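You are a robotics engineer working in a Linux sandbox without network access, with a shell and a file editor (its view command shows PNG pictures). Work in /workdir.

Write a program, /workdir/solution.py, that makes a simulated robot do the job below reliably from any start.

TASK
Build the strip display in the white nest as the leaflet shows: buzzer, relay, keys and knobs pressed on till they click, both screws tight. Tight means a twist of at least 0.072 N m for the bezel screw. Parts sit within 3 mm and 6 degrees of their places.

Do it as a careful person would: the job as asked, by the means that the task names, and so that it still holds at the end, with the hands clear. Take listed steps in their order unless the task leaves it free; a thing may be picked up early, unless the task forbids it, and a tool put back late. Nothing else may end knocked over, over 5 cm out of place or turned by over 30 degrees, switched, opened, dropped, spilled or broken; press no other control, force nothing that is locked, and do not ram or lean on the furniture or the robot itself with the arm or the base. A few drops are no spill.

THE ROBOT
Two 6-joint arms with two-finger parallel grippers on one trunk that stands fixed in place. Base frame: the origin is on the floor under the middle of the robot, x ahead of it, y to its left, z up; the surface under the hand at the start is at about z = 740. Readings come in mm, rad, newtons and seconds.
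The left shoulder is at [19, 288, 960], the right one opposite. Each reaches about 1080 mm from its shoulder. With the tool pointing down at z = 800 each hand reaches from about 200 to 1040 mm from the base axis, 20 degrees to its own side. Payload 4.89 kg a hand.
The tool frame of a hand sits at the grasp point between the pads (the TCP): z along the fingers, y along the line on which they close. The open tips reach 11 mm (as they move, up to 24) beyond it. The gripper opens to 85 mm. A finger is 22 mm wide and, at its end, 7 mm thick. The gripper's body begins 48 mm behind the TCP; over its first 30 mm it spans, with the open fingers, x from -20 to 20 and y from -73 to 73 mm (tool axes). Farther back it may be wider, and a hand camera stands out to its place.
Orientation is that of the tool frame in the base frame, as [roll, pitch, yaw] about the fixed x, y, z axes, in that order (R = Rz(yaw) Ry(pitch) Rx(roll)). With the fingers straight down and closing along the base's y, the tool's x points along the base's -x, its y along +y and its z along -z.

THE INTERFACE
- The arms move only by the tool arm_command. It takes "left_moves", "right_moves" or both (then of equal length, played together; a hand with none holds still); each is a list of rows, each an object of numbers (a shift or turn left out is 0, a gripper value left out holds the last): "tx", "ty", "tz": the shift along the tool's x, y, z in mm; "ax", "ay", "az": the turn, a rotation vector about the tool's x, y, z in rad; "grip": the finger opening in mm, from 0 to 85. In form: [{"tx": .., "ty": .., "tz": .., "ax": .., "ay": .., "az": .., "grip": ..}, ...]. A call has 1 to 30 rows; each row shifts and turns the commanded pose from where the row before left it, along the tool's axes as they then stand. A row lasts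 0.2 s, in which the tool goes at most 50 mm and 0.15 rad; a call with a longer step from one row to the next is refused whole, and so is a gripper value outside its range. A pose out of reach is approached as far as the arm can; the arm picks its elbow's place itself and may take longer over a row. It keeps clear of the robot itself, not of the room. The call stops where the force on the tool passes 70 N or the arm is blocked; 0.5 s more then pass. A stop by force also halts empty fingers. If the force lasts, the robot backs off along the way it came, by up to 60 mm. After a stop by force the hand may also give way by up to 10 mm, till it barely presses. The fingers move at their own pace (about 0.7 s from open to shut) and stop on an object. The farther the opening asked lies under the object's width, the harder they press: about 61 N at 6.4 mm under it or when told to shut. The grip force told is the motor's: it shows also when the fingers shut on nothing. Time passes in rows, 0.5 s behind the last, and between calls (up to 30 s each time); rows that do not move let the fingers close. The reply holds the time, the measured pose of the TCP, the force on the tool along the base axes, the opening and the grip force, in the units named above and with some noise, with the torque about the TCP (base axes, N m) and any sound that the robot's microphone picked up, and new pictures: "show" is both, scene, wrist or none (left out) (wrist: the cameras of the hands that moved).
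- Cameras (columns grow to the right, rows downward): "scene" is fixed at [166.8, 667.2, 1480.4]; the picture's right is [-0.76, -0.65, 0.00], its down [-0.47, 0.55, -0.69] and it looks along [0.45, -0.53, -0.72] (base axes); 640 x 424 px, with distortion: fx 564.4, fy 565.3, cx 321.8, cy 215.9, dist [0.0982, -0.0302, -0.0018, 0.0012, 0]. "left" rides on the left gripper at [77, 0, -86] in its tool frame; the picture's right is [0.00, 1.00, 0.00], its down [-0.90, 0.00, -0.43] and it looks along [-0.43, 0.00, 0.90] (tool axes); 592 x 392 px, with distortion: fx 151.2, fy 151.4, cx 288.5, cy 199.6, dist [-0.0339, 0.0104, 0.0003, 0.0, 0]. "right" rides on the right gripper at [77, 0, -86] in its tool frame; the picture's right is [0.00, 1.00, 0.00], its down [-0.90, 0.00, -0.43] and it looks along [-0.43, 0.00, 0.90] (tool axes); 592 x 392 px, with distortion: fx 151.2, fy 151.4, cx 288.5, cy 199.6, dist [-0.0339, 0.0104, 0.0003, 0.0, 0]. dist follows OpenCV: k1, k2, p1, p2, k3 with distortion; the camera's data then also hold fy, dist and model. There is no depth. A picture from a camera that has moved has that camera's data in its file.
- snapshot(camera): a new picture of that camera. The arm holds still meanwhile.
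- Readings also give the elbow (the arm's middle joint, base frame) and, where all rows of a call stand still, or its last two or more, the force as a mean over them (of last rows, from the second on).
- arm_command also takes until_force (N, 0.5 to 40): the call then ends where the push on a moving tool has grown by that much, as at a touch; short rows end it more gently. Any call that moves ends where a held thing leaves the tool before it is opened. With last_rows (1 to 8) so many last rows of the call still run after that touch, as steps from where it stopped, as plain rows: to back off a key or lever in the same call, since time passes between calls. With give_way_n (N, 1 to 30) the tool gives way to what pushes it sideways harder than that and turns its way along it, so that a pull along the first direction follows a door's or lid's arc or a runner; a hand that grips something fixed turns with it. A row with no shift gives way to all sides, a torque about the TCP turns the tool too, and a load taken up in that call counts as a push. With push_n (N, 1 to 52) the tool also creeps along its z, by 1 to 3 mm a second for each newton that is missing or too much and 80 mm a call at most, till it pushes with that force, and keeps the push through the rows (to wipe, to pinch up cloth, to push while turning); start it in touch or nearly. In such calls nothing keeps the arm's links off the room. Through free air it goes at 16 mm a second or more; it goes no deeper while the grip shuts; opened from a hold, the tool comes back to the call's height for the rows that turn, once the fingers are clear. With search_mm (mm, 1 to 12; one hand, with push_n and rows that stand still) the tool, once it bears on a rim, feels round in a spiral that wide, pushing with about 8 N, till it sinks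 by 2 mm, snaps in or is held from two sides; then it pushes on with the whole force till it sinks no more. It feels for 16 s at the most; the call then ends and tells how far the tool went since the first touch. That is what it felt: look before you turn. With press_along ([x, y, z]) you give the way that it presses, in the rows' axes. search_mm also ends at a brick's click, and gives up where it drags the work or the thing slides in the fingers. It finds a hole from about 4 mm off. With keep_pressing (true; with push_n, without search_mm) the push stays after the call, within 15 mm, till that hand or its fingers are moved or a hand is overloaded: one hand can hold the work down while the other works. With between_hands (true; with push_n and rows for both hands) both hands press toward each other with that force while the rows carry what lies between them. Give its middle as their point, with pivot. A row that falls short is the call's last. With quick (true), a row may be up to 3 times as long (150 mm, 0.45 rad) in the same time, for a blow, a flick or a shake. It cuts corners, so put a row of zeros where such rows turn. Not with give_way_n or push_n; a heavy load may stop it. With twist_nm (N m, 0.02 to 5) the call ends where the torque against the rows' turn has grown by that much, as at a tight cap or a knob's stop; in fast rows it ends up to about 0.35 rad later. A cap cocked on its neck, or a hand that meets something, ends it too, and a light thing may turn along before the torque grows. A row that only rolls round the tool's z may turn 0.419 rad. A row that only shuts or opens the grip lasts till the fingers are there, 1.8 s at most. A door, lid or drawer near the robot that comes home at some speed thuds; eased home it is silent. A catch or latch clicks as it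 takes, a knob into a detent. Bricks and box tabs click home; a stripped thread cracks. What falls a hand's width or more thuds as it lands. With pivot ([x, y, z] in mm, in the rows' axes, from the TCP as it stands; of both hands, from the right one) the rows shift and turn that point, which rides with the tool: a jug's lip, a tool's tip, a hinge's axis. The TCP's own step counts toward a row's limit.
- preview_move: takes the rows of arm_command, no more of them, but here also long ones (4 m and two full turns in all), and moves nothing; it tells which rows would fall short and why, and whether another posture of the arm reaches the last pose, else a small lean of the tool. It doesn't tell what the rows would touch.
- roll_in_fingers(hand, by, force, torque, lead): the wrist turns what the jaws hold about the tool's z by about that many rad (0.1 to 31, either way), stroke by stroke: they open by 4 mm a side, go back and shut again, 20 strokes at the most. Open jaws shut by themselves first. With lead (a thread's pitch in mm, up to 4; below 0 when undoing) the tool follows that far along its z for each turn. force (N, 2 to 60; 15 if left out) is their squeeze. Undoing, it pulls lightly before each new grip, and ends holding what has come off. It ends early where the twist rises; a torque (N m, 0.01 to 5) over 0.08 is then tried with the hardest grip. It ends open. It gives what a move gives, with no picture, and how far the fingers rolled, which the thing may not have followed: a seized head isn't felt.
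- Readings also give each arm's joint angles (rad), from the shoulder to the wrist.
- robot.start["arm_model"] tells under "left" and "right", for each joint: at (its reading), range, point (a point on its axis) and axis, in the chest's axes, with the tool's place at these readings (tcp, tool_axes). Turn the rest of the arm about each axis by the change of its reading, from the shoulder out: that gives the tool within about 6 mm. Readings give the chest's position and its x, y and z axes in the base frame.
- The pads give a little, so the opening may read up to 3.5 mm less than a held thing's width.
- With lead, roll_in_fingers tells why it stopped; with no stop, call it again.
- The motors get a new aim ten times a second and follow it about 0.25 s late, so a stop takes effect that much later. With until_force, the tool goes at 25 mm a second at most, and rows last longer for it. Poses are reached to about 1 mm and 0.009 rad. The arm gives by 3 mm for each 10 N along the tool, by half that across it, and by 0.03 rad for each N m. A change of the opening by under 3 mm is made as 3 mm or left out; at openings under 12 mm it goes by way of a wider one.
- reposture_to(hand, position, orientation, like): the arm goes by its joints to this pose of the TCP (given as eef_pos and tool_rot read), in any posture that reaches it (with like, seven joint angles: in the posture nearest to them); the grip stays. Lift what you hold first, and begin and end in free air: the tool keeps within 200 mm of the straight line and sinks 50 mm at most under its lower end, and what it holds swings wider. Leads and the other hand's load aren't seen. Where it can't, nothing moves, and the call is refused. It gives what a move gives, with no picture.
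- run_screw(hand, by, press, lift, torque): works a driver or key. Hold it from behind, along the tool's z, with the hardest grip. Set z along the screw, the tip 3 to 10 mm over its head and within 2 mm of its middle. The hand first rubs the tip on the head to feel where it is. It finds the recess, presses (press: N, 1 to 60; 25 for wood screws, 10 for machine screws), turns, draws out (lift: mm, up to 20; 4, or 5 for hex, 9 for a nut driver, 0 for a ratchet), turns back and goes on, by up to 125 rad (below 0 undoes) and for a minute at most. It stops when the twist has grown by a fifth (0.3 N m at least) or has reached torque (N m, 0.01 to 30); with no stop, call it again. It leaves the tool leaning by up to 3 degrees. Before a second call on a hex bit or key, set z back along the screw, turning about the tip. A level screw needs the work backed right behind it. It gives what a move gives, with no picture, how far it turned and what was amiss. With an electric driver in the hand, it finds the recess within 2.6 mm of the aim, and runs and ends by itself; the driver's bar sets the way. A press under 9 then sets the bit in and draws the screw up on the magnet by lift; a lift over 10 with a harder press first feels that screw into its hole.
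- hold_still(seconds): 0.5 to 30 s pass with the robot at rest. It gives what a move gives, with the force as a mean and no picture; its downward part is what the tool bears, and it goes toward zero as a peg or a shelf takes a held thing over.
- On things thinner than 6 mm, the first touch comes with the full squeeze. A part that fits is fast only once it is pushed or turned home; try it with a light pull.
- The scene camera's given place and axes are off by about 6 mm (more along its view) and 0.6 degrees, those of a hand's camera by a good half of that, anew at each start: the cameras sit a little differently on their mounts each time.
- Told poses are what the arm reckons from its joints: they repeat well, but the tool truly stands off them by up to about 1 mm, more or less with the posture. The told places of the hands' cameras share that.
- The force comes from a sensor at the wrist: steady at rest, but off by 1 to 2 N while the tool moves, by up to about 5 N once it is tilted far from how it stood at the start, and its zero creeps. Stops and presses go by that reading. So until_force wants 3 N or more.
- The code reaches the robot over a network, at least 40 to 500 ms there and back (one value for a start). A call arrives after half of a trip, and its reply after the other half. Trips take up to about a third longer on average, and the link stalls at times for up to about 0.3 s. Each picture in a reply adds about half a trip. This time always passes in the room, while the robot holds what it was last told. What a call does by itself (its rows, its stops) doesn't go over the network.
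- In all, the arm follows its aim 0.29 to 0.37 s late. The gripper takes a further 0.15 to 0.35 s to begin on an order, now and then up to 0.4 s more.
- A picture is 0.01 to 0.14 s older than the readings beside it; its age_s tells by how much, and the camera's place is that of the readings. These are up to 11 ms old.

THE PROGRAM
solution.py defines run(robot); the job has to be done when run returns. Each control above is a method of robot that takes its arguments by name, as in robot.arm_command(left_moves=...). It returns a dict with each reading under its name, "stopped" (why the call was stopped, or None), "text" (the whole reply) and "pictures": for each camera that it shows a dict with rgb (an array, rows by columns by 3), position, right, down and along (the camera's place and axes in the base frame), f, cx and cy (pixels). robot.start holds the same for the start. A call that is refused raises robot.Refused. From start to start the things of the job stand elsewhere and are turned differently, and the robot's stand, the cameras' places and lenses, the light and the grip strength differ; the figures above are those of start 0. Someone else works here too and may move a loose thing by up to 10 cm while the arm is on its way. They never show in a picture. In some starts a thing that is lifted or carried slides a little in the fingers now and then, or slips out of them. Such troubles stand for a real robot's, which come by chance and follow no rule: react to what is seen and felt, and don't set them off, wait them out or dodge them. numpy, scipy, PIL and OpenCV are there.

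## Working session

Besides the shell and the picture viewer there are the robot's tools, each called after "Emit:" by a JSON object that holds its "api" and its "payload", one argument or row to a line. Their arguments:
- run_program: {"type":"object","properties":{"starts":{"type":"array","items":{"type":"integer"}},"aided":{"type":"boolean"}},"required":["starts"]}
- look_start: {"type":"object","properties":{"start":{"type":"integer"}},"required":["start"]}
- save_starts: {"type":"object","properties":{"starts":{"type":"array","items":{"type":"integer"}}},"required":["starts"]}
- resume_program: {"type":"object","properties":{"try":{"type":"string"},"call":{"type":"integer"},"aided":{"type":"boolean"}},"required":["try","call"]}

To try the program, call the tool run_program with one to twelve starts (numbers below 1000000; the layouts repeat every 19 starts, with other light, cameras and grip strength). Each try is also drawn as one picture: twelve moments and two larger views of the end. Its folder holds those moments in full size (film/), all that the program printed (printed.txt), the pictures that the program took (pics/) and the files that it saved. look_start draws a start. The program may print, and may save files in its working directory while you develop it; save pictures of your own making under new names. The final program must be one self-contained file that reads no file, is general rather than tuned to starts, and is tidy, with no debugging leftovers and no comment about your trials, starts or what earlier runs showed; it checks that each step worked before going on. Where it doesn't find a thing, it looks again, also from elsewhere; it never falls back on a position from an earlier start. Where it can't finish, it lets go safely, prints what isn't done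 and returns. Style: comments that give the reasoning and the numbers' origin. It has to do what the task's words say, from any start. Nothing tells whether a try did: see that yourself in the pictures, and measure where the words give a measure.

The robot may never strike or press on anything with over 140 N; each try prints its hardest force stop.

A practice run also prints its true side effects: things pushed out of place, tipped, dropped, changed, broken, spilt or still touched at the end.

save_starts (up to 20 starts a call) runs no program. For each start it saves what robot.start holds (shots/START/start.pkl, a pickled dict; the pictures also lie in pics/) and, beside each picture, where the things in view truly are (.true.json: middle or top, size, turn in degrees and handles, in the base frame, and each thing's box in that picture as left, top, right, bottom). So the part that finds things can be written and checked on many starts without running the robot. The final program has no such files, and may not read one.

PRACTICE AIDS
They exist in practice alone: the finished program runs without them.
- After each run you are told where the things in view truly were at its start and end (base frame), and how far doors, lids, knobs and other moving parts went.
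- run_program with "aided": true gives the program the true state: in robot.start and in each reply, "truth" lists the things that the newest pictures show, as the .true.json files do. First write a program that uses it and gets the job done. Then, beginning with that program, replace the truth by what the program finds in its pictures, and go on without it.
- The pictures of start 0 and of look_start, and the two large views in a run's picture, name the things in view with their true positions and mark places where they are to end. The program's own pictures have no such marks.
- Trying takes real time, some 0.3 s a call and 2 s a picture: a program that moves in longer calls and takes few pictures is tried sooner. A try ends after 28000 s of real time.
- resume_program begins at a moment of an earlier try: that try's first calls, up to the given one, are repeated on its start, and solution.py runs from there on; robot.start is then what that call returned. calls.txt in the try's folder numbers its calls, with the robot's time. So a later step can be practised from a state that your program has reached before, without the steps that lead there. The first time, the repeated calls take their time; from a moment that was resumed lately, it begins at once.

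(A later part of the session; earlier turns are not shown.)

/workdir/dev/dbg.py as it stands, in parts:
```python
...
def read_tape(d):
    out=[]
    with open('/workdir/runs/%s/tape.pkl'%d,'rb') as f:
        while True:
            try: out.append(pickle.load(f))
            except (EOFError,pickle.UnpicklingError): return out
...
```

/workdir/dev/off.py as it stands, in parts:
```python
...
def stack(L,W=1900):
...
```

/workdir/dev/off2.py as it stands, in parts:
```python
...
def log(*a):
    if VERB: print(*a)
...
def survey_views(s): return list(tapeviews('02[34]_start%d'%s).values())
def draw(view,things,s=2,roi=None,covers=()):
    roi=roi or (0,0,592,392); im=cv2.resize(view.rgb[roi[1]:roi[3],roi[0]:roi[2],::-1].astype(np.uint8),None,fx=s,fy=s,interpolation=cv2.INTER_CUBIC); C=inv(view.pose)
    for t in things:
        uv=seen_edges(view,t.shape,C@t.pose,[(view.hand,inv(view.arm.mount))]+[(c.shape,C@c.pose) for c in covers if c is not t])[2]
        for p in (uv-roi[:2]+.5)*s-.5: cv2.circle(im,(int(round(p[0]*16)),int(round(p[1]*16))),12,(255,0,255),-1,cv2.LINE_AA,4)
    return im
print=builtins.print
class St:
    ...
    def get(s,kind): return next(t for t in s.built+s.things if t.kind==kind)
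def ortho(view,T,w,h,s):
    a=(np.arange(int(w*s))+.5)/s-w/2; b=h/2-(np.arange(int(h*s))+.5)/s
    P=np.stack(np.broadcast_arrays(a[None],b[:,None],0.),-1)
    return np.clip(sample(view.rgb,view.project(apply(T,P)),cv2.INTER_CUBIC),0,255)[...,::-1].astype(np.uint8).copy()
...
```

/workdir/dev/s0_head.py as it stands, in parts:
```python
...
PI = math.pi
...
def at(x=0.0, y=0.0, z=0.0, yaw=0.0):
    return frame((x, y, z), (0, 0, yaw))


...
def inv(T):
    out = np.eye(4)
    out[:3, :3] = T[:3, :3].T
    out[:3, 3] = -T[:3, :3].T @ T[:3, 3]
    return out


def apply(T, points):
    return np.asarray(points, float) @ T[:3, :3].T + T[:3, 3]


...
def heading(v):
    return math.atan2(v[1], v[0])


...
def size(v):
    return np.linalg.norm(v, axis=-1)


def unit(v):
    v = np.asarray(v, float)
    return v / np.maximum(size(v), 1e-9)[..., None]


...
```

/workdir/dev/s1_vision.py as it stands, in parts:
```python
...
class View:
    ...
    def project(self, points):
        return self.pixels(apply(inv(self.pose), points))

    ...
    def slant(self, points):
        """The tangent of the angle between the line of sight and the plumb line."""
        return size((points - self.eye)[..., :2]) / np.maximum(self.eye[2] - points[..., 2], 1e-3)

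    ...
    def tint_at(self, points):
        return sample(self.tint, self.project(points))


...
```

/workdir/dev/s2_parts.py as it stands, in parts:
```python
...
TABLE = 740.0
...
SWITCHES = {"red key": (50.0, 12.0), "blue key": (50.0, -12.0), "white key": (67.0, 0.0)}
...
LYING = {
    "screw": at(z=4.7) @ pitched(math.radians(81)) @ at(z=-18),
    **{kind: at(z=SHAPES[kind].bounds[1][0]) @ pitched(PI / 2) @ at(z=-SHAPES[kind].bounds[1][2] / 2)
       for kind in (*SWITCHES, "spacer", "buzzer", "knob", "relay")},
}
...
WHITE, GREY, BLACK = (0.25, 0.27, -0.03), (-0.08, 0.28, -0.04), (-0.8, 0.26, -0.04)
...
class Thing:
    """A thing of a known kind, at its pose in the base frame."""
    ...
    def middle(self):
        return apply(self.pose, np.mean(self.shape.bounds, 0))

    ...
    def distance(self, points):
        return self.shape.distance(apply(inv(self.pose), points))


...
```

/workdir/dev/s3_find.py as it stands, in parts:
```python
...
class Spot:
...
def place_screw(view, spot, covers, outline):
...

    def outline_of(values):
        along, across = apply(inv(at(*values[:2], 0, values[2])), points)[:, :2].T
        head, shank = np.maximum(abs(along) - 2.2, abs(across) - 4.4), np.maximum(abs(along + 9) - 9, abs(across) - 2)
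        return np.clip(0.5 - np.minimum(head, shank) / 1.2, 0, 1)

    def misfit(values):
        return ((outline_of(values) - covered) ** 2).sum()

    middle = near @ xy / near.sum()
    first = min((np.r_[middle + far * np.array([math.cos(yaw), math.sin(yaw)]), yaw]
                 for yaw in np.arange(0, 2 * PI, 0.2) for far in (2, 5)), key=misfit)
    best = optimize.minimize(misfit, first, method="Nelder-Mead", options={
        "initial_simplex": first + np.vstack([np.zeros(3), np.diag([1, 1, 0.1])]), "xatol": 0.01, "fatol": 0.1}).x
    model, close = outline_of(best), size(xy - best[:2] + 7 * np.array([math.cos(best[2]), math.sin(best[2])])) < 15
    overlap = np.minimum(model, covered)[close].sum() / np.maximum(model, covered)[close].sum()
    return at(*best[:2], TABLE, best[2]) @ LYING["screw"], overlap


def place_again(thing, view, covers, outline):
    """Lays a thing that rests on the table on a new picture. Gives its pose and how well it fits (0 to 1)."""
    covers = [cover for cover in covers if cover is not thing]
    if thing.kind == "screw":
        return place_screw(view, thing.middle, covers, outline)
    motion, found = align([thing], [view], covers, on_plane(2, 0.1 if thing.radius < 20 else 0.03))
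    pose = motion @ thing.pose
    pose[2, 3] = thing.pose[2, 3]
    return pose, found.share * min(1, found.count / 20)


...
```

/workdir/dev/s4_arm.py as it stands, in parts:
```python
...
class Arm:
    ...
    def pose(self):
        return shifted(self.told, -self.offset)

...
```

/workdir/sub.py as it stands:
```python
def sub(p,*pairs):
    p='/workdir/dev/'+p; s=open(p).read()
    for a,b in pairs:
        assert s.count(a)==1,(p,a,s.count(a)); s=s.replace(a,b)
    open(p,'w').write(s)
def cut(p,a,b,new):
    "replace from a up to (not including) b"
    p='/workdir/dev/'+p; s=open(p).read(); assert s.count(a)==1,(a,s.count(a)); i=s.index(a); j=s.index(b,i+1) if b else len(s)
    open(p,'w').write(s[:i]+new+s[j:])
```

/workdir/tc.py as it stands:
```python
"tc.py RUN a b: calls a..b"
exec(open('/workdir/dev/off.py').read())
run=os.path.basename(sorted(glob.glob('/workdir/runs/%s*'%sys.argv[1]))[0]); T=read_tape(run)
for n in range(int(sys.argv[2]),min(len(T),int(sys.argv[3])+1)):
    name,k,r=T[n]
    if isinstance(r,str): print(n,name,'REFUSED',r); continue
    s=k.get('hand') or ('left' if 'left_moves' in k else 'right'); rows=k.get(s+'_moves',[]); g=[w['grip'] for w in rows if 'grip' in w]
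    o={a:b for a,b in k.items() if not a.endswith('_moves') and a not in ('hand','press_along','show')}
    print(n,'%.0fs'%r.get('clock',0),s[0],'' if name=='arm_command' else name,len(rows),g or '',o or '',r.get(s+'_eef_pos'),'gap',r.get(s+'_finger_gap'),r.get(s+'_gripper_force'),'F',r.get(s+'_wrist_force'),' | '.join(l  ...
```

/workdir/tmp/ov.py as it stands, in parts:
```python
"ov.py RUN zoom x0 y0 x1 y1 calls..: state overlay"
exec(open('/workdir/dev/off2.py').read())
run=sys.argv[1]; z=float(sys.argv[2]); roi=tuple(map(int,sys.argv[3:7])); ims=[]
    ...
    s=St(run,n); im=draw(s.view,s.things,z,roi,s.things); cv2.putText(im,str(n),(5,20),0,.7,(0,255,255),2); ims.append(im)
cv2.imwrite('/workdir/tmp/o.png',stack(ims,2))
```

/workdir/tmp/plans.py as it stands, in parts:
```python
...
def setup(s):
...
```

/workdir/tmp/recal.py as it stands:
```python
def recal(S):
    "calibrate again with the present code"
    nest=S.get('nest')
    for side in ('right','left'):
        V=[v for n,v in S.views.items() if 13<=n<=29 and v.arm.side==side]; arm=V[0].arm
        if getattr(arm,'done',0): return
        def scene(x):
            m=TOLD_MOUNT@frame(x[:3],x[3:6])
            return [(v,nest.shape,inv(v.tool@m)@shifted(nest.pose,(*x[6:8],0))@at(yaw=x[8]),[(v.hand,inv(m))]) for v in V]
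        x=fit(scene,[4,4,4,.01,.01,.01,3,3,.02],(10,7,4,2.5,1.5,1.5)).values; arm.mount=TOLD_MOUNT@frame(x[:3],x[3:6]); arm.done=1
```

```bash
cd /workdir; cat > tmp/scr.py <<'E'
exec(open('/workdir/dev/off2.py').read())
ims=[]
for run,ns in (('030_start1',(271,272)),('030_start6',(271,272,280,281,283)),('030_start3',(240,241,249,250,263,264,272,273,282,283))):
  for n in ns:
    s=St(run,n+1); v=St(run,n).view
    th=min([t for t in s.small if t.kind=='screw'] or [s.load],key=lambda t:size(t.middle-v.eye))
    T=at(*th.middle[:2],TABLE+3.8)
    a=ortho(v,T,44,44,6); P=np.stack(np.broadcast_arrays(((np.arange(264)+.5)/6-22)[None],(22-(np.arange(264)+.5)/6)[:,None],0.),-1)
    tint=v.tint_at(apply(T,P)); blue=np.exp(tint[...,0])*(1-tint[...,1]/GREY[1]); c=np.clip((0.65-blue)/0.4,0,1)
    b=cv2.cvtColor((c*255).astype(np.uint8),8); cv2.putText(a,run[-2:]+' %d'%n,(3,14),0,.5,(0,0,255),1)
    ims.append(np.vstack([a,b]))
cv2.imwrite('/workdir/tmp/o.png',stack(ims,1600))
E
rm -f tmp/o.png; python3 tmp/scr.py
```

```text
(no output)
```

View /workdir/tmp/o.png

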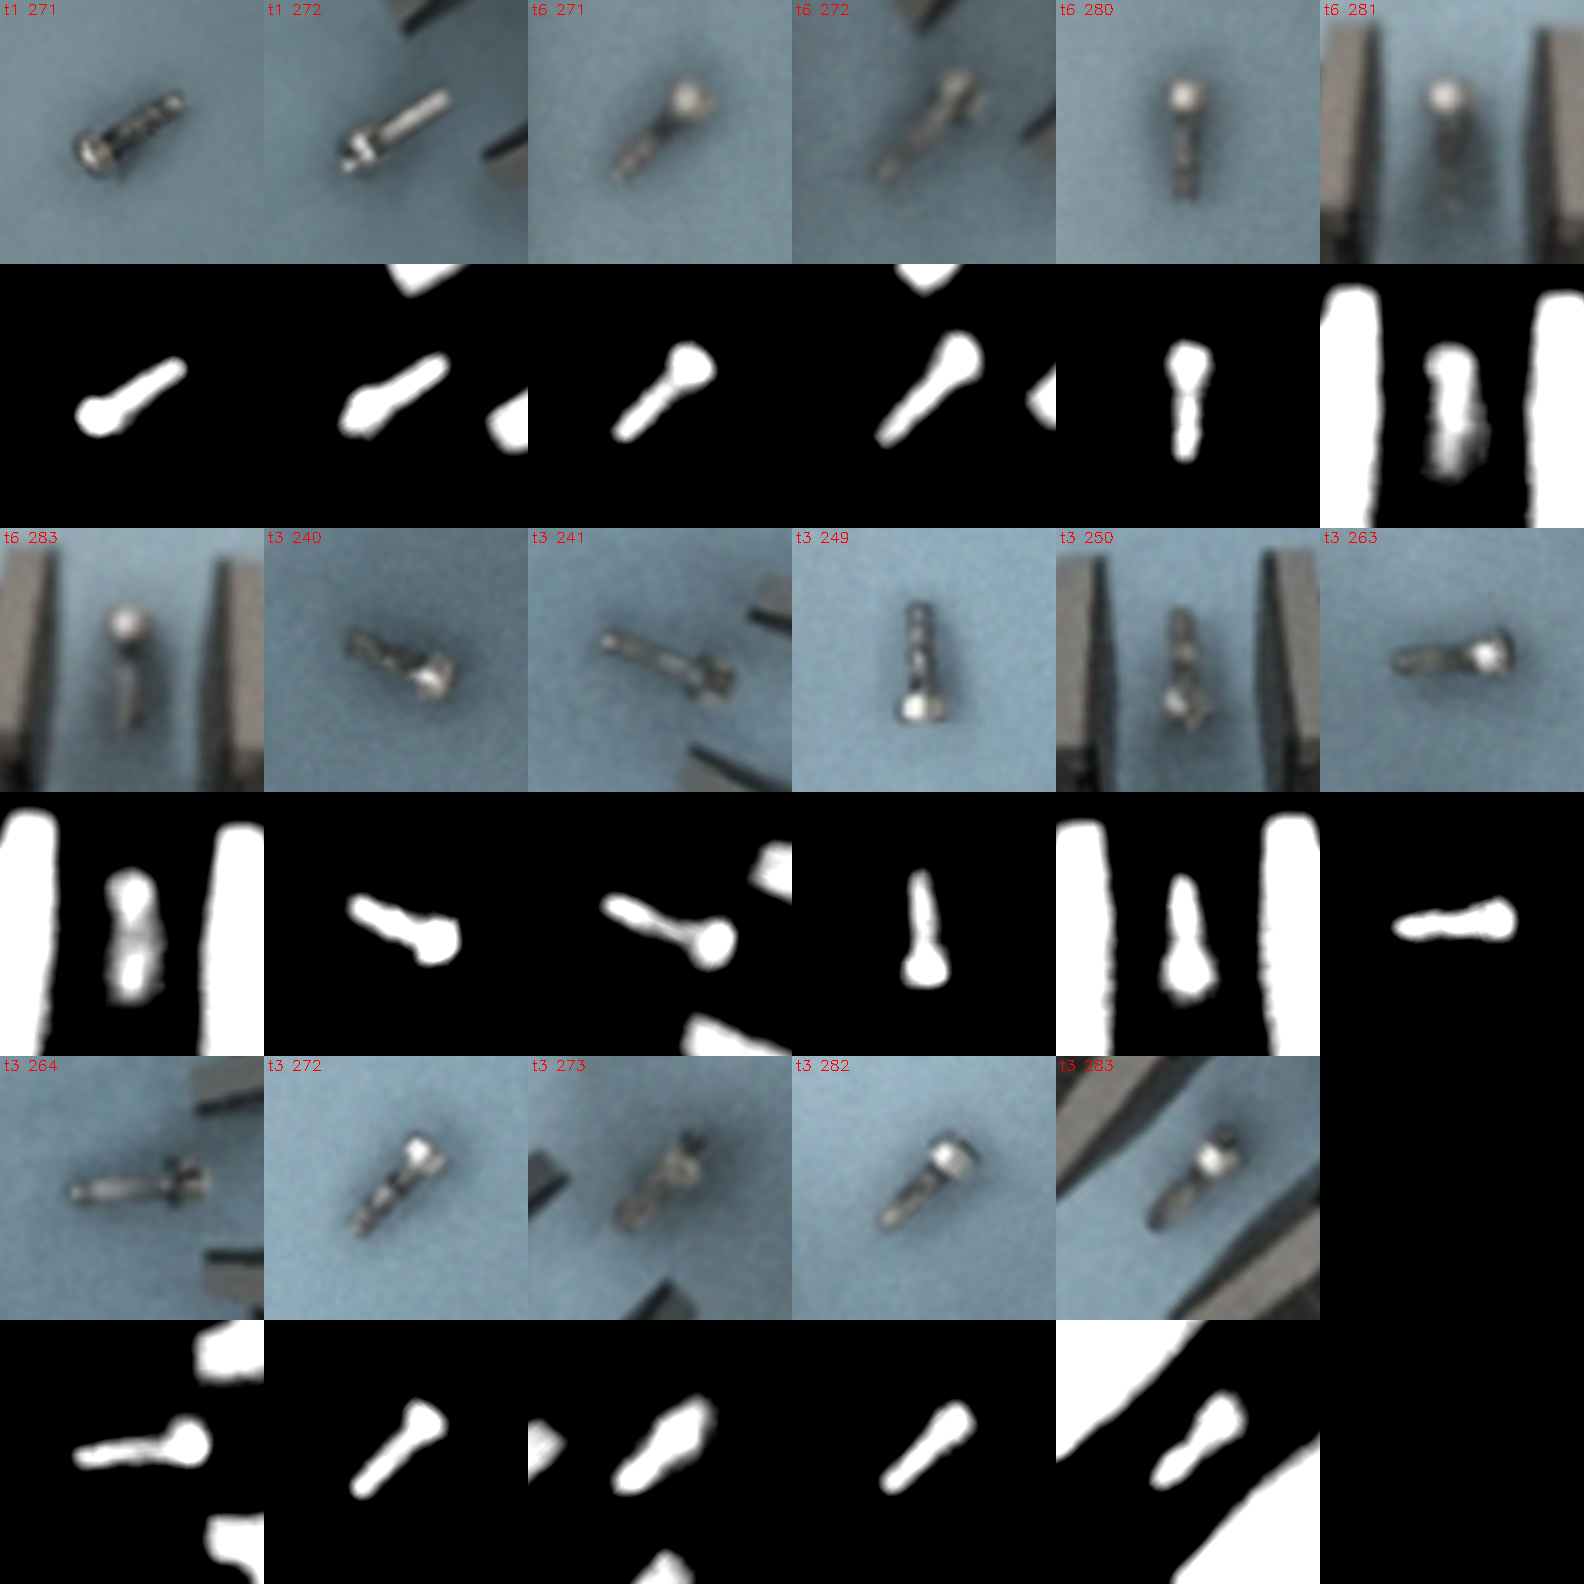

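```bash
cd /workdir; python3 - <<'E'
from sub import *
cut('s3_find.py','    def outline_of(values):','def place_again(','''    def outline_of(values):
        """The lens blurs the head's corners off: it shows as an oval of 7 x 8.4 mm."""
        along, across = apply(inv(at(*values[:2], 0, values[2])), points)[:, :2].T
        head = 3.8 * (np.hypot((along + 0.8) / 3.5, across / 4.2) - 1)
        return np.clip(0.5 - np.minimum(head, np.maximum(abs(along + 9) - 9, abs(across) - 2)) / 1.2, 0, 1)

    def misfit(values):
        return ((outline_of(values) - covered) ** 2).sum()

    def refined(yaw):
        first = np.r_[middle + 6 * np.array([math.cos(yaw), math.sin(yaw)]), yaw]
        return optimize.minimize(misfit, first, method="Nelder-Mead", options={
            "initial_simplex": first + np.vstack([np.zeros(3), np.diag([1.5, 1.5, 0.15])]), "xatol": 0.01, "fatol": 0.1})

    middle = near @ xy / near.sum()
    longest = heading(np.linalg.eigh(np.cov(xy.T, aweights=near))[1][:, 1])
    log("  screw", [round(refined(yaw).fun) for yaw in (longest, longest + PI)])
    best = min(refined(longest), refined(longest + PI), key=lambda result: result.fun).x
    model, close = outline_of(best), size(xy - best[:2] + 7 * np.array([math.cos(best[2]), math.sin(best[2])])) < 15
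    overlap = np.minimum(model, covered)[close].sum() / np.maximum(model, covered)[close].sum()
    return at(*best[:2], TABLE, best[2]) @ LYING["screw"], overlap


''')
E
sed -n '/^def cut/,/^$/p' sub.py; grep -n "def place_again" dev/s3_find.py
cat > tmp/scr2.py <<'E'
exec(open('/workdir/dev/off2.py').read())
np.set_printoptions(precision=2,suppress=True)
for run,ns in (('030_start1',(271,272,273,275)),('030_start6',(271,272,280,281,283,294,295)),('030_start3',(240,241,249,250,263,264,272,273,282,283))):
  for n in ns:
    s=St(run,n+1); v=St(run,n).view
    th=min([t for t in s.small if t.kind=='screw'] or [s.load],key=lambda t:size(t.middle-v.eye))
    print(run,n,end=' ');t0=time.time()
    p,q=place_again(th,v,s.things,s.outline); print('     ',apply(p,(0,0,18))[:2],p[:2,2],round(q,2),'was',apply(th.pose,(0,0,18))[:2],th.pose[:2,2],round(time.time()-t0,2))
E
python3 tmp/scr2.py | paste - -
```

```text
def cut(p,a,b,new):
    "replace from a up to (not including) b"
    p='/workdir/dev/'+p; s=open(p).read(); assert s.count(a)==1,(a,s.count(a)); i=s.index(a); j=s.index(b,i+1) if b else len(s)
    open(p,'w').write(s[:i]+new+s[j:])
227:def place_again(thing, view, covers, outline):
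030_start1 271   screw [27, 105]	      [ 457.76 -126.18] [-0.83 -0.54] 0.82 was [ 470.55 -117.84] [0.83 0.54] 0.08
030_start1 272   screw [33, 92]	      [ 457.59 -125.58] [-0.83 -0.53] 0.8 was [ 470.55 -117.84] [0.83 0.54] 0.08
030_start1 273   screw [26, 105]	      [ 457.62 -126.62] [-0.81 -0.56] 0.83 was [ 469.9  -118.14] [0.82 0.55] 0.08
030_start1 275   screw [16, 108]	      [ 457.67 -126.12] [-0.82 -0.55] 0.87 was [ 470.25 -117.69] [0.82 0.55] 0.08
030_start6 271   screw [108, 13]	      [566.91 -38.46] [0.7 0.7] 0.86 was [566.78 -38.49] [0.7 0.7] 0.09
030_start6 272   screw [20, 116]	      [567.61 -37.32] [0.67 0.72] 0.84 was [566.78 -38.49] [0.7 0.7] 0.08
030_start6 280   screw [26, 100]	      [380.73  20.53] [0.03 0.99] 0.81 was [380.26   6.12] [-0.03 -0.99] 0.09
030_start6 281   screw [63, 116]	      [380.75  19.47] [0.03 0.99] 0.67 was [380.26   6.12] [-0.03 -0.99] 0.06
030_start6 283   screw [63, 81]	      [380.41  19.38] [-0.    0.99] 0.66 was [379.69   5.83] [-0.07 -0.99] 0.06
030_start6 294   screw [22, 106]	      [380.78  20.27] [0.08 0.98] 0.84 was [379.7    5.49] [-0.08 -0.98] 0.09
030_start6 295   screw [54, 124]	      [380.68  19.5 ] [0.08 0.98] 0.69 was [379.7    5.49] [-0.08 -0.98] 0.06
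030_start3 240   screw [129, 27]	      [ 499.   -218.51] [ 0.91 -0.39] 0.83 was [ 498.46 -218.29] [ 0.91 -0.39] 0.08
030_start3 241   screw [129, 36]	      [ 500.61 -218.68] [ 0.93 -0.35] 0.77 was [ 498.46 -218.29] [ 0.91 -0.39] 0.08
030_start3 249   screw [127, 32]	      [ 480.29 -139.66] [ 0.07 -0.99] 0.78 was [ 480.08 -139.08] [ 0.03 -0.99] 0.08
030_start3 250   screw [124, 35]	      [ 480.07 -140.73] [ 0.07 -0.99] 0.79 was [ 480.08 -139.08] [ 0.03 -0.99] 0.06
030_start3 263   screw [93, 25]	      [ 523.85 -281.31] [0.98 0.08] 0.82 was [ 523.59 -281.47] [0.99 0.06] 0.08
030_start3 264   screw [127, 25]	      [ 525.73 -280.53] [0.98 0.13] 0.8 was [ 523.59 -281.47] [0.99 0.06] 0.08
030_start3 272   screw [28, 102]	      [ 439.64 -120.39] [0.68 0.71] 0.8 was [ 428.74 -131.43] [-0.71 -0.69] 0.09
030_start3 273   screw [101, 71]	      [ 439.94 -120.7 ] [0.72 0.68] 0.69 was [ 428.74 -131.43] [-0.71 -0.69] 0.09
030_start3 282   screw [96, 44]	      [ 439.67 -120.38] [0.71 0.69] 0.76 was [ 439.73 -120.27] [0.71 0.69] 0.08
030_start3 283   screw [98, 172]	      [ 440.68 -119.41] [0.7 0.7] 0.8 was [ 439.73 -120.27] [0.71 0.69] 0.07
```

```bash
cd /workdir; sed -i '/log("  screw", \[round(refined/d' dev/s3_find.py; ./lg 030_start13 236 256 200; grep -E "STEP|Again|plan|down" runs/030_start13/log.txt | cut -c1-110 | head -70; grep "room" runs/030_start13/log.txt | tail -1
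```

```text
#236 work [-0.11 0.11 -0.4 ] 0.95 484
#238 at [ 0.49 0.07 -0.27] [-0.8 -1.9 4.2]
#240 work [-0.17 0.08 -0.19] 0.89 597
#240 inspect spacer [-0.63 -0.04 0.37] [-0.02 -0.97 -0. ] 1.0 36
#240 STEP the spacer at 32, -15 mm from the strip's middle 635.8
#241 find spacer (([ 536.58, -106.25, 740. ]), ([-0., 0., 1.])) 1.0
#241 plan spacer ('left', 0.0, (7.3))
#243 find spacer (([ 536.65, -106.29, 740. ]), ([-0., 0., 1.])) 0.99
#243 plan spacer ('left', 0.0, (5.8))
#244 take spacer [ 0.02 -0.6 ] 0.99
#247 gap 11.2 12 [ 0. -0.1 0. ]
#249 work [ 0.07 -0.23 -0.39] 0.9 462
#251 at [ 0.43 -0.19 -0.19] [-0.1 0.5 3.5]
#253 work [ 0.08 0.08 -0.01] 0.9 434
#253 inspect spacer [-0.27 0.08 0.41] [-1.74 -0.02 -0. ] 1.0 36
#253 STEP the spacer at 32, 15 mm from the strip's middle 677.9
#255 find spacer (([238.57, 380.64, 746. ]), ([ 0.99, 0.16, -0. ])) 0.84
#255 plan spacer None
#255 plan spacer None
#255 Stopped, since the spacer can't be gripped where it is. Not done: the spacer at 32, 15 mm from the strip's middle, and the 7 steps after it.
#0 STEP the survey 0.0
#32 STEP the housing at 0, 0 mm from the strip's middle 98.6
#33   plan housing ('left', 0.0, (3.2))
#44 STEP the board at 0, 0 mm from the strip's middle 138.2
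#45   plan board ('left', 0.0, (4.4))
#56 STEP the buzzer at -52, 0 mm from the strip's middle 169.0
#57   plan buzzer None
#57   plan buzzer ('left', 1.6, (3.7))
#64   down buzzer [ 0.6  -0.03  0.01] [ 0.3 -1.7  0.2]
#66   plan buzzer ('left', 0.0, (5.7))
#78 STEP the relay at -28, 0 mm from the strip's middle 221.5
#79   plan relay None
#79   plan relay ('left', 2, (4.2))
#86   down relay [ 0.31 -0.13  0.3 ] [ 0.7 -0.7  0.7]
#88   plan relay ('left', 0.0, (5.7))
#107 STEP the red key at 50, 12 mm from the strip's middle 282.3
#110   plan red key None
#110   plan red key ('left', 0.0, (2.1))
#117   down red key [-0.3  -0.31  0.28] [0.2 0.6 0.5]
#121   plan red key ('left', 0.0, (2.5))
#131   down red key [-0.52  0.79  0.27] [0.7 0.6 2.2]
#133   plan red key ('left', 0.0, (2.7))
#145 STEP the blue key at 50, -12 mm from the strip's middle 382.7
#149   plan blue key None
#149   plan blue key ('right', 2.7, (8.1))
#156   down blue key [ 0.67 -0.23 -0.21] [-0.7 -0.8  0.9]
#160   plan blue key ('right', 0.0, (2.1))
#169   down blue key [ 0.21  0.16 -0.69] [ 0.7 -1.4 -1.3]
#171   plan blue key ('right', 0.7, (5.3))
#182 STEP the white key at 67, 0 mm from the strip's middle 485.0
#185   plan white key None
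#185   plan white key ('right', 0.0, (2.2))
#192   down white key [ 0.51  0.16 -0.24] [-0.9 -0.7  0.7]
#196   plan white key ('right', 0.0, (2.1))
#205   down white key [ 0.35 -0.41  0.32] [ 0.2 -0.8 -1.3]
#207   plan white key ('right', 0.7, (3.9))
#218 STEP the spacer at -70, -15 mm from the strip's middle 579.5
#219   plan spacer ('right', 0.7, (8.8))
#229 STEP the spacer at -70, 15 mm from the strip's middle 608.4
#230   plan spacer ('right', 0.7, (8.6))
#240 STEP the spacer at 32, -15 mm from the strip's middle 635.8
#241   plan spacer ('left', 0.0, (7.3))
#243   plan spacer ('left', 0.0, (5.8))
#253 STEP the spacer at 32, 15 mm from the strip's middle 677.9
#255   plan spacer None
#255   plan spacer None
#32 room [('block', 555.0, -302.0), ('driver', 548.0, -261.0), ('leaflet', 845.0, -73.0), ('bezel', 304.0, 313.0), ('board', 429.0, 357.0), ('housing', 542.0, 276.0), ('holder', 300.0, -260.0), ('screen', 310.0, -359.0), ('spacer', 244.0, 383.0), ('screw', 790.0, -366.0), ('screw', 758.0, -345.0), ('screw', 731.0, -327.0), ('screw', 763.0, 233.0), ('screw', 714.0, 186.0), ('screw', 708.0, -312.0), ('screw', 739.0, 207.0), ('screw', 696.0, 167.0), ('screw', 689.0, -298.0), ('knob', 508.0, 38.0), ('knob', 554.0, -36.0), ('white key', 350.0, 121.0), ('buzzer', 245.0, 228.0), ('blue key', 499.0, -16.0), ('relay', 247.0, 48.0), ('red key', 374.0, -254.0), ('spacer', 537.0, -104.0), ('spacer', 327.0, -55.0), ('screw', 288.0, -41.0), ('screw', 242.0, -276.0), ('nest', 435.0, -0.0)]
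```

```bash
cd /workdir; cat > tmp/t7.py <<'E'
exec(open('/workdir/dev/off2.py').read())
np.set_printoptions(precision=2,suppress=True)
s=St('030_start13',255); v=s.view; print(v.eye, v.pose[:3,2])
th=min([t for t in s.small if t.kind=='spacer'],key=lambda t:size(t.middle-(244,382,745)))
print(th.middle)
ims=[]
for pose in (at(244,382,TABLE),at(244,383,TABLE),at(244,382,TABLE,0.16)@LYING['spacer']):
    t=Thing('spacer',pose); p,q=place_again(t,v,[x for x in s.things if x is not th],s.outline); t.pose=p; print(p[:3,3],q)
    u=v.project(t.middle).astype(int); ims.append(draw(v,[t],8,(u[0]-30,u[1]-30,u[0]+30,u[1]+30)))
ims.append(draw(v,s.things,2))
cv2.imwrite('/workdir/tmp/o.png',stack(ims,1500))
E
rm -f tmp/o.png; python3 tmp/t7.py
```

```text
[ 373.86  306.62 1040.11] [-0.37  0.22 -0.9 ]
[243.55 382.55 745.5 ]
[243.03 382.48 740.  ] 0.7634408602150538
[243.03 382.49 740.  ] 0.7634408602150538
[240.47 379.51 746.  ] 0.9047619047619048
```

View /workdir/tmp/o.png

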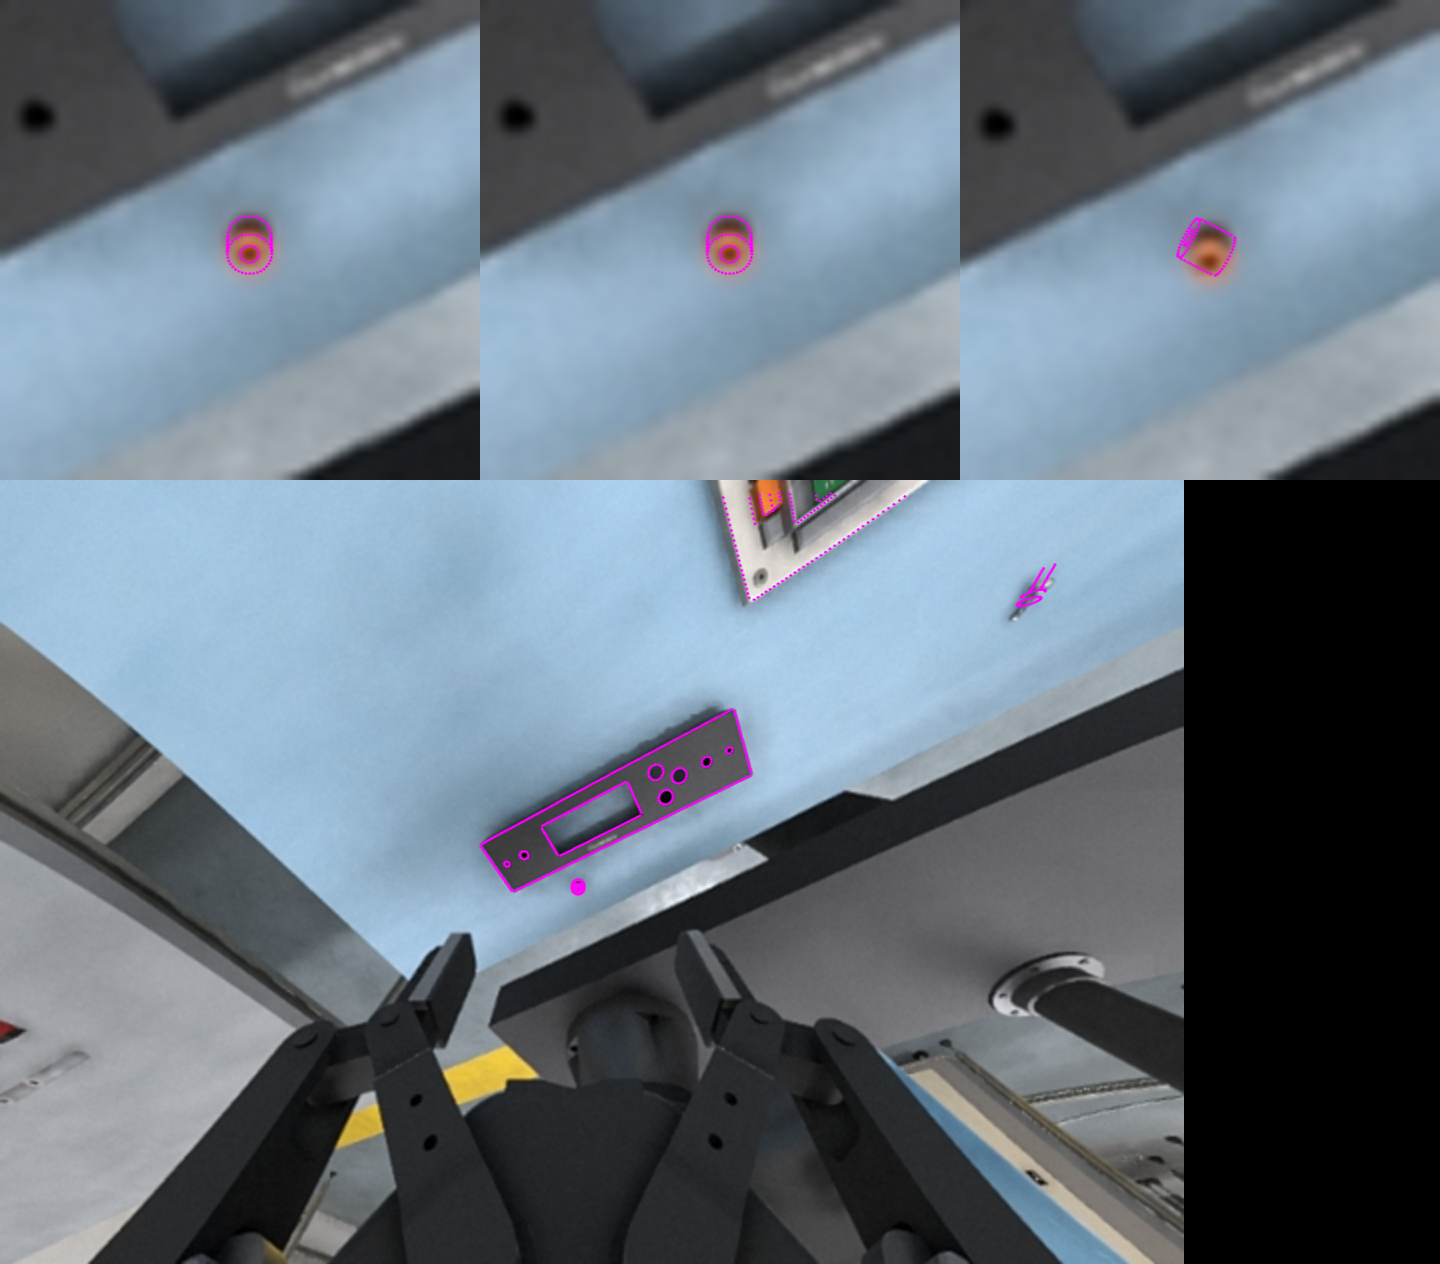

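```bash
cd /workdir; cat > tmp/t8.py <<'E'
import sys; sys.argv=['x']
exec(open('/workdir/tmp/plans.py').read().split("if __name__")[0])
ims=[]
for s,p in ((14,(649,-109)),(18,(592,-164))):
    J=setup(s); R=J.room; P=np.r_[p,745.]
    print(s,[(t.kind,round(float(t.distance(P[None])[0]))) for t in R.things if t.distance(P[None])[0]<90])
    V=survey_views(s); v=min(V,key=lambda v:v.slant(P)); u=v.project(P).astype(int)
    ims.append(draw(v,R.things,5,(max(0,u[0]-80),max(0,u[1]-70),u[0]+80,u[1]+70)))
cv2.imwrite('/workdir/tmp/o.png',stack(ims,1700))
E
rm -f tmp/o.png; python3 tmp/t8.py
```

```text
14 [('blue key', 0), ('nest', 10)]
18 [('white key', 0), ('nest', 14)]
```

View /workdir/tmp/o.png

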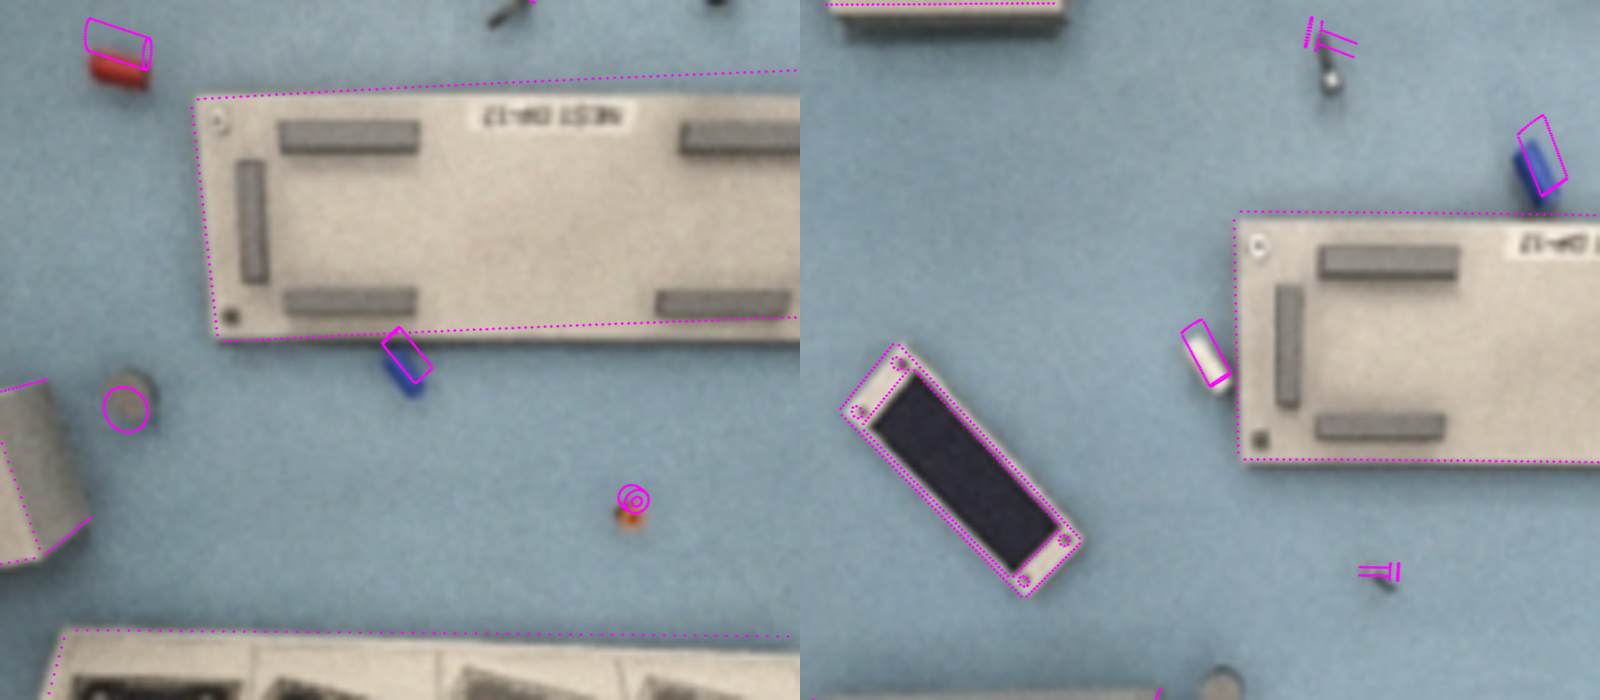

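```bash
cd /workdir; grep -l "left the tool" runs/*/calls.txt runs/*/printed.txt 2>/dev/null; cat > tmp/slips.py <<'E'
exec(open('/workdir/dev/off2.py').read())
for d in sorted(glob.glob('/workdir/runs/0*/tape.pkl')):
    run=d.split('/')[-2]
    try: T=read_tape(run)
    except Exception as e: continue
    held=0; ev=[]; n_grip=0; prev=False; t0=0
    for n,e in enumerate(T):
        if isinstance(e[2],str) or 'clock' not in e[2]: continue
        r=e[2]; h=any(r[s+'_gripper_force']>8 and r[s+'_finger_gap']>3 for s in ('left','right'))
        if prev: held+=r['clock']-t0
        if h and not prev: n_grip+=1
        prev=h; t0=r['clock']
        if r.get('stopped') and 'left the tool' in r['stopped']: ev.append((n,n_grip,round(held),round(r['clock']),r.get('heard')))
    if n_grip: print(run,'grips',n_grip,'held s',round(held),ev)
E
python3 tmp/slips.py
```

```text
runs/013_start0/printed.txt
runs/017_start0/printed.txt
012_start0 grips 11 held s 153 [(39, 2, 20, 111, None)]
013_start0 grips 2 held s 19 [(39, 2, 19, 111, None)]
014_start0 grips 4 held s 70 []
015_start0 grips 19 held s 292 []
016_start0 grips 19 held s 292 []
017_start0 grips 3 held s 28 [(47, 3, 28, 128, None)]
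018_start0 grips 6 held s 96 []
019_start0 grips 9 held s 243 []
020_start0 grips 1 held s 12 []
021_start0 grips 1 held s 12 []
022_start0 grips 7 held s 474 []
025_start0 grips 6 held s 112 [(37, 1, 4, 128, None), (47, 2, 9, 152, None), (104, 6, 112, 317, None)]
025_start13 grips 2 held s 28 []
025_start3 grips 2 held s 26 []
025_start6 grips 2 held s 24 []
026_start1 grips 1 held s 28 []
026_start13 grips 4 held s 55 []
026_start3 grips 4 held s 53 [(50, 2, 25, 156, None)]
026_start6 grips 3 held s 37 []
027_start1 grips 13 held s 163 []
027_start13 grips 2 held s 25 []
027_start3 grips 20 held s 318 []
027_start6 grips 5 held s 85 []
028_start1 grips 15 held s 168 []
028_start13 grips 3 held s 58 []
028_start3 grips 24 held s 517 []
028_start6 grips 5 held s 71 []
030_start1 grips 19 held s 232 []
030_start13 grips 18 held s 209 []
030_start3 grips 24 held s 468 []
030_start6 grips 21 held s 251 []
```

```bash
cd /workdir; cut -c1-150 runs/025_start0/log.txt | grep -vE " see " | sed -n 1,70p; python3 tc.py 025_start0 35 38 260; python3 tc.py 025_start0 102 105 260
```

```text
35 123s l  1 [46.0]  [688.3, 319.4, 766.4] gap 50.8 35.4 F [0.5, 0.0, -0.1] 
36 125s l  2   [688.6, 318.6, 781.8] gap 50.8 35.7 F [0.7, 0.0, -2.4] 
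37 128s l  13   [651.9, 98.5, 798.9] gap 45.6 0.0 F [0.2, 0.3, -0.5] stopped in row 8 (left hand): the held thing left the tool; the commanded pose is now the measured one
38 129s l  2   [652.0, 98.8, 819.0] gap 45.6 0.0 F [0.1, 0.1, -0.4] 
102 311s l  5   [635.5, -2.6, 817.2] gap 16.1 61.0 F [0.1, 0.3, -0.2] 
103 312s l  2   [635.5, -2.7, 837.1] gap 16.1 60.0 F [0.3, 0.4, -0.9] 
104 317s l  30   [638.2, 164.3, 831.2] gap 9.9 0.1 F [0.4, -0.1, 0.1] stopped in row 20 (left hand): the held thing left the tool; the commanded pose is now the measured one
105 319s l  2   [638.3, 164.6, 851.2] gap 9.9 0.0 F [0.2, 0.0, -0.4] cut: runs/025_start0/log.txt: No such file or directory
```

```bash
cd /workdir; grep -h " bore " runs/02[78]*/log.txt runs/030*/log.txt | awk '{printf "%s(%d) ", $3, $4; if (NR%2==0) printf "| "}'; echo; grep -h -E "inspect" runs/030*/log.txt | awk '{print $3, $(NF-1)}' | sort | awk '{a[$1]=a[$1]" "$2} END{for(k in a) print k, a[k]}'; grep -h -E "inspect (red|blue|white)" runs/030*/log.txt | cut -c1-100; grep -h -E " at \[|searched|push|pressed" runs/030_start{1,6}/log.txt | cut -c1-90
```

```text
0.22(97) 0.42(232) | 0.55(96) 0.27(96) | 0.25(97) 0.24(95) | 0.19(96) 0.8(96) | 0.63(97) 0.01(97) | 0.12(96) 0.92(96) | 0.52(71) 0.92(71) | 0.22(96) 0.88(96) | -0.06(97) 0.66(96) | 0.93(127) 0.22(97) | 0.42(231) 0.6(98) | 0.24(97) 0.26(97) | 0.76(96) 0.8(97) | -0.02(97) 0.12(97) | 1.03(96) 0.24(71) | 0.77(71) 0.1(71) | 0.84(97) 0.07(96) | 0.51(97) 0.93(126) | 0.19(95) 0.46(230) | 0.5(129) 0.52(97) | 0.5(97) 0.27(97) | 0.73(96) -0.04(96) | 0.65(97) 0.09(96) | 0.88(126) 0.45(97) | 1.04(126) 0.49(96) | 0.25(97) 0.89(125) | 0.31(96) 0.73(96) | 0.09(171) 0.73(97) | 0.11(97) 0.15(97) | 0.74(97) 0.24(97) | 0.18(72) 0.65(97) | 0.07(96) 0.38(95) | 0.81(126) 0.7(127) | 0.29(96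) 0.13(97) | 0.19(96) 0.89(97) | 0.54(97) 0.02(96) | 0.57(97) 0.05(96) | 
spacer  0.97 1.0 1.0 1.0 1.0 1.0 1.0 1.0 1.0 1.0 1.0 1.0 1.0 1.0 1.0
screen  0.97 0.97 1.0
relay  1.0 1.0 1.0 1.0
board  0.86 0.87 0.88 0.93
red  0.63 0.71 0.79 0.88
bezel  0.92 0.93 0.93
white  0.79 0.82 0.83 0.88
knob  0.48 0.5
screw  1.0 1.0
housing  0.91 0.93 0.94 0.99
buzzer  0.77 0.89 0.98 1.0
blue  0.73 0.74 0.78 0.93
#118   inspect red key [-0.09 -0.26 -0.08] [ 7.62 -0.37 -0.  ] 0.79 39
#155   inspect blue key [-0.43  0.43 -0.32] [-16.95  -2.85   0.05] 0.93 42
#192   inspect white key [-1.26  0.43 -0.  ] [-10.51  -1.03  -0.01] 0.83 41
#145   inspect red key [-0.35  0.58  0.13] [-10.96  -0.14   0.  ] 0.71 41
#182   inspect blue key [-1.19 -0.33 -0.11] [ 13.32 -14.66   0.06] 0.74 47
#218   inspect white key [-0.86  0.34 -0.04] [ 0.41 -1.45 -0.  ] 0.79 38
#117   inspect red key [-0.07 -0.7   0.09] [-0.75 -3.52 -0.03] 0.63 41
#142   inspect blue key [-0.05 -0.37 -0.08] [ 12.96 -11.16  -0.14] 0.73 44
#167   inspect white key [-0.23 -0.2  -0.08] [ 9.81 -0.09  0.  ] 0.82 39
#127   inspect red key [-0.88 -0.01  0.07] [-7.98  0.24 -0.03] 0.88 41
#162   inspect blue key [-0.21 -0.26 -0.19] [10.1  -2.8  -0.01] 0.78 40
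#199   inspect white key [-0.6   0.42 -0.27] [-13.16  -0.73   0.01] 0.88 41
#42   at [-0.23 -0.42  0.55] [-0.6 -0.2  3.1]
#54   at [-0.15  0.66  0.17] [0.3 0.4 3.9]
#66   at [-0.46 -0.36  1.11] [ 0.2 -0.2  1.2]
#67    push 22.950000000000003 False [-0.1 -0.2 21.9] 790.0 
#72    push 30 True [-2.1  0.8 29.3] 795.9 
#73   pressed True 0.008866756886732219 [ 0.7 -0.5  2.5]
#84   at [-0.1  -0.1   1.41] [-1.1  0.5  5.5]
#85    push 23.25 False [-3.5  1.6 22.7] 791.5 
#90    push 30 True [ 2.1 -2.2 22. ] 795.9 
#91   pressed True -0.29091548721203253 [-0.5  0.1  1.9]
#115   at [ 0.39 -0.16  6.31] [0.4 0.  1.4]
#116    push 10 True [ 0.  -0.7  1.6] 803.2 it sank and bears again, or is held from two s
#116   searched [-1.05 -0.32  0.42]
#151   at [0.09 0.33 1.51] [-0.5  0.3  2.3]
#152    push 24.599999999999998 True [-0.3  1.  23.3] 802.8 
#188   at [-0.1   0.13  1.8 ] [-0.1  0.2  1.6]
#189    push 24.0 True [-0.9  1.  25.1] 802.6 
#201   at [ 0.44  0.04 -0.18] [-1.4  0.8  6.1]
#212   at [ 0.02 -0.32 -0.18] [-1.   0.5  4.9]
#223   at [ 0.14 -0.03 -0.28] [-1.4  1.   4.2]
#243   at [-0.16 -0.8  -0.29] [-1.1  0.7  4.6]
#255   at [ 0.15 -0.3   0.61] [-0.4  0.3  4.9]
#268   at [0.21 0.3  0.6 ] [-1.2 -0.9  7.3]
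#42   at [-0.3  -0.08 -0.23] [-0.4 -0.4  0.2]
#54   at [ 0.06  0.38 -0.  ] [-1.3  0.7  5.9]
#65   at [ 0.1  -0.17  1.61] [-0.3 -0.2  1.6]
#66    push 25.875 True [-4.1 -0.2 25. ] 788.2 
#78   at [ 0.67 -0.34  1.61] [-0.3 -0.2  1.7]
#79    push 26.849999999999998 False [-3.5  0.  26.8] 790.0 
#84    push 30 False [-0.7  0.  30.3] 797.0 
#86    push 50 True [-3.7  2.4 52.6] 795.9 
#87   pressed True 0.007839000630610826 [-1.3 -0.3  2.6]
#123   at [0.82 0.07 1.31] [-1.  -0.1  6.3]
#124    push 24.75 True [-1.8 -1.5 24.3] 803.0 
#159   at [-0.52 -0.64  6.41] [ 0.1 -0.3  1. ]
#160    push 10 True [ 0.2 -1.5  0.5] 802.7 it sank and bears again, or is held from two s
#160   searched [1.88 0.53 0.41]
#195   at [ 0.1  -0.5   1.72] [-0.5 -0.4  1.4]
#196    push 19.950000000000003 True [-1.8 -0.8 19.6] 802.9 
#208   at [-0.2  -0.31 -0.18] [ 2.4 -0.6  2.3]
#219   at [0.2  0.17 0.11] [-0.2  0.2  3.3]
#230   at [ 0.29 -0.07  0.01] [-0.8 -0.1  2.9]
#241   at [ 0.52 -0.41  0.01] [-1.2  0.6  4.2]
#255   at [ 0.33  0.64 -0.06] [-0.9 -0.3  2.6]
#268   at [-0.14  0.72 -0.42] [-2.2 -0.6  4.7]
```

```bash
cd /workdir; cat > tmp/bore.py <<'E'
exec(open('/workdir/dev/off2.py').read())
import re
ims=[]
for run in sys.argv[1:]:
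  L=open('/workdir/runs/%s/log.txt'%run).read().split('\n')
  for l in L:
    m=re.match(r'#(\d+)\s+bore (\S+) (\d+)',l); m2=re.match(r'#(\d+)\s+inspect white key',l)
    if m:
        n=int(m[1]); v=St(run,n).view; s=St(run,n+1)
        c=[t for t in s.small if t.kind in SWITCHES and not t.upright]
        th=min(c,key=lambda t:size((t.middle-apply(v.pose,(0,0,0)))[:2]-unit(v.pose[:2,2])*70))
        u=v.project(th.middle).round().astype(int)
    elif m2:
        n=int(m2[1]); v=St(run,n).view; s=St(run,n+1); u=v.project(np.mean([apply(t.pose,(0,0,24)) for t in s.built if t.kind in SWITCHES],0)).round().astype(int)
    else: continue
    r=22 if m else 32
    im=cv2.resize(np.clip(v.rgb[u[1]-r:u[1]+r,u[0]-r:u[0]+r,::-1]*1.2,0,255).astype(np.uint8),(176,176),interpolation=cv2.INTER_CUBIC)
    cv2.putText(im,'%s %d %s'%(run[-2:],n,m[2] if m else ''),(2,14),0,.5,(0,255,255),1); ims.append(im)
cv2.imwrite('/workdir/tmp/o.png',stack(ims,176*10))
E
rm -f tmp/o.png; python3 tmp/bore.py 030_start1 030_start3 030_start6 030_start13
```

```text
(no output)
```

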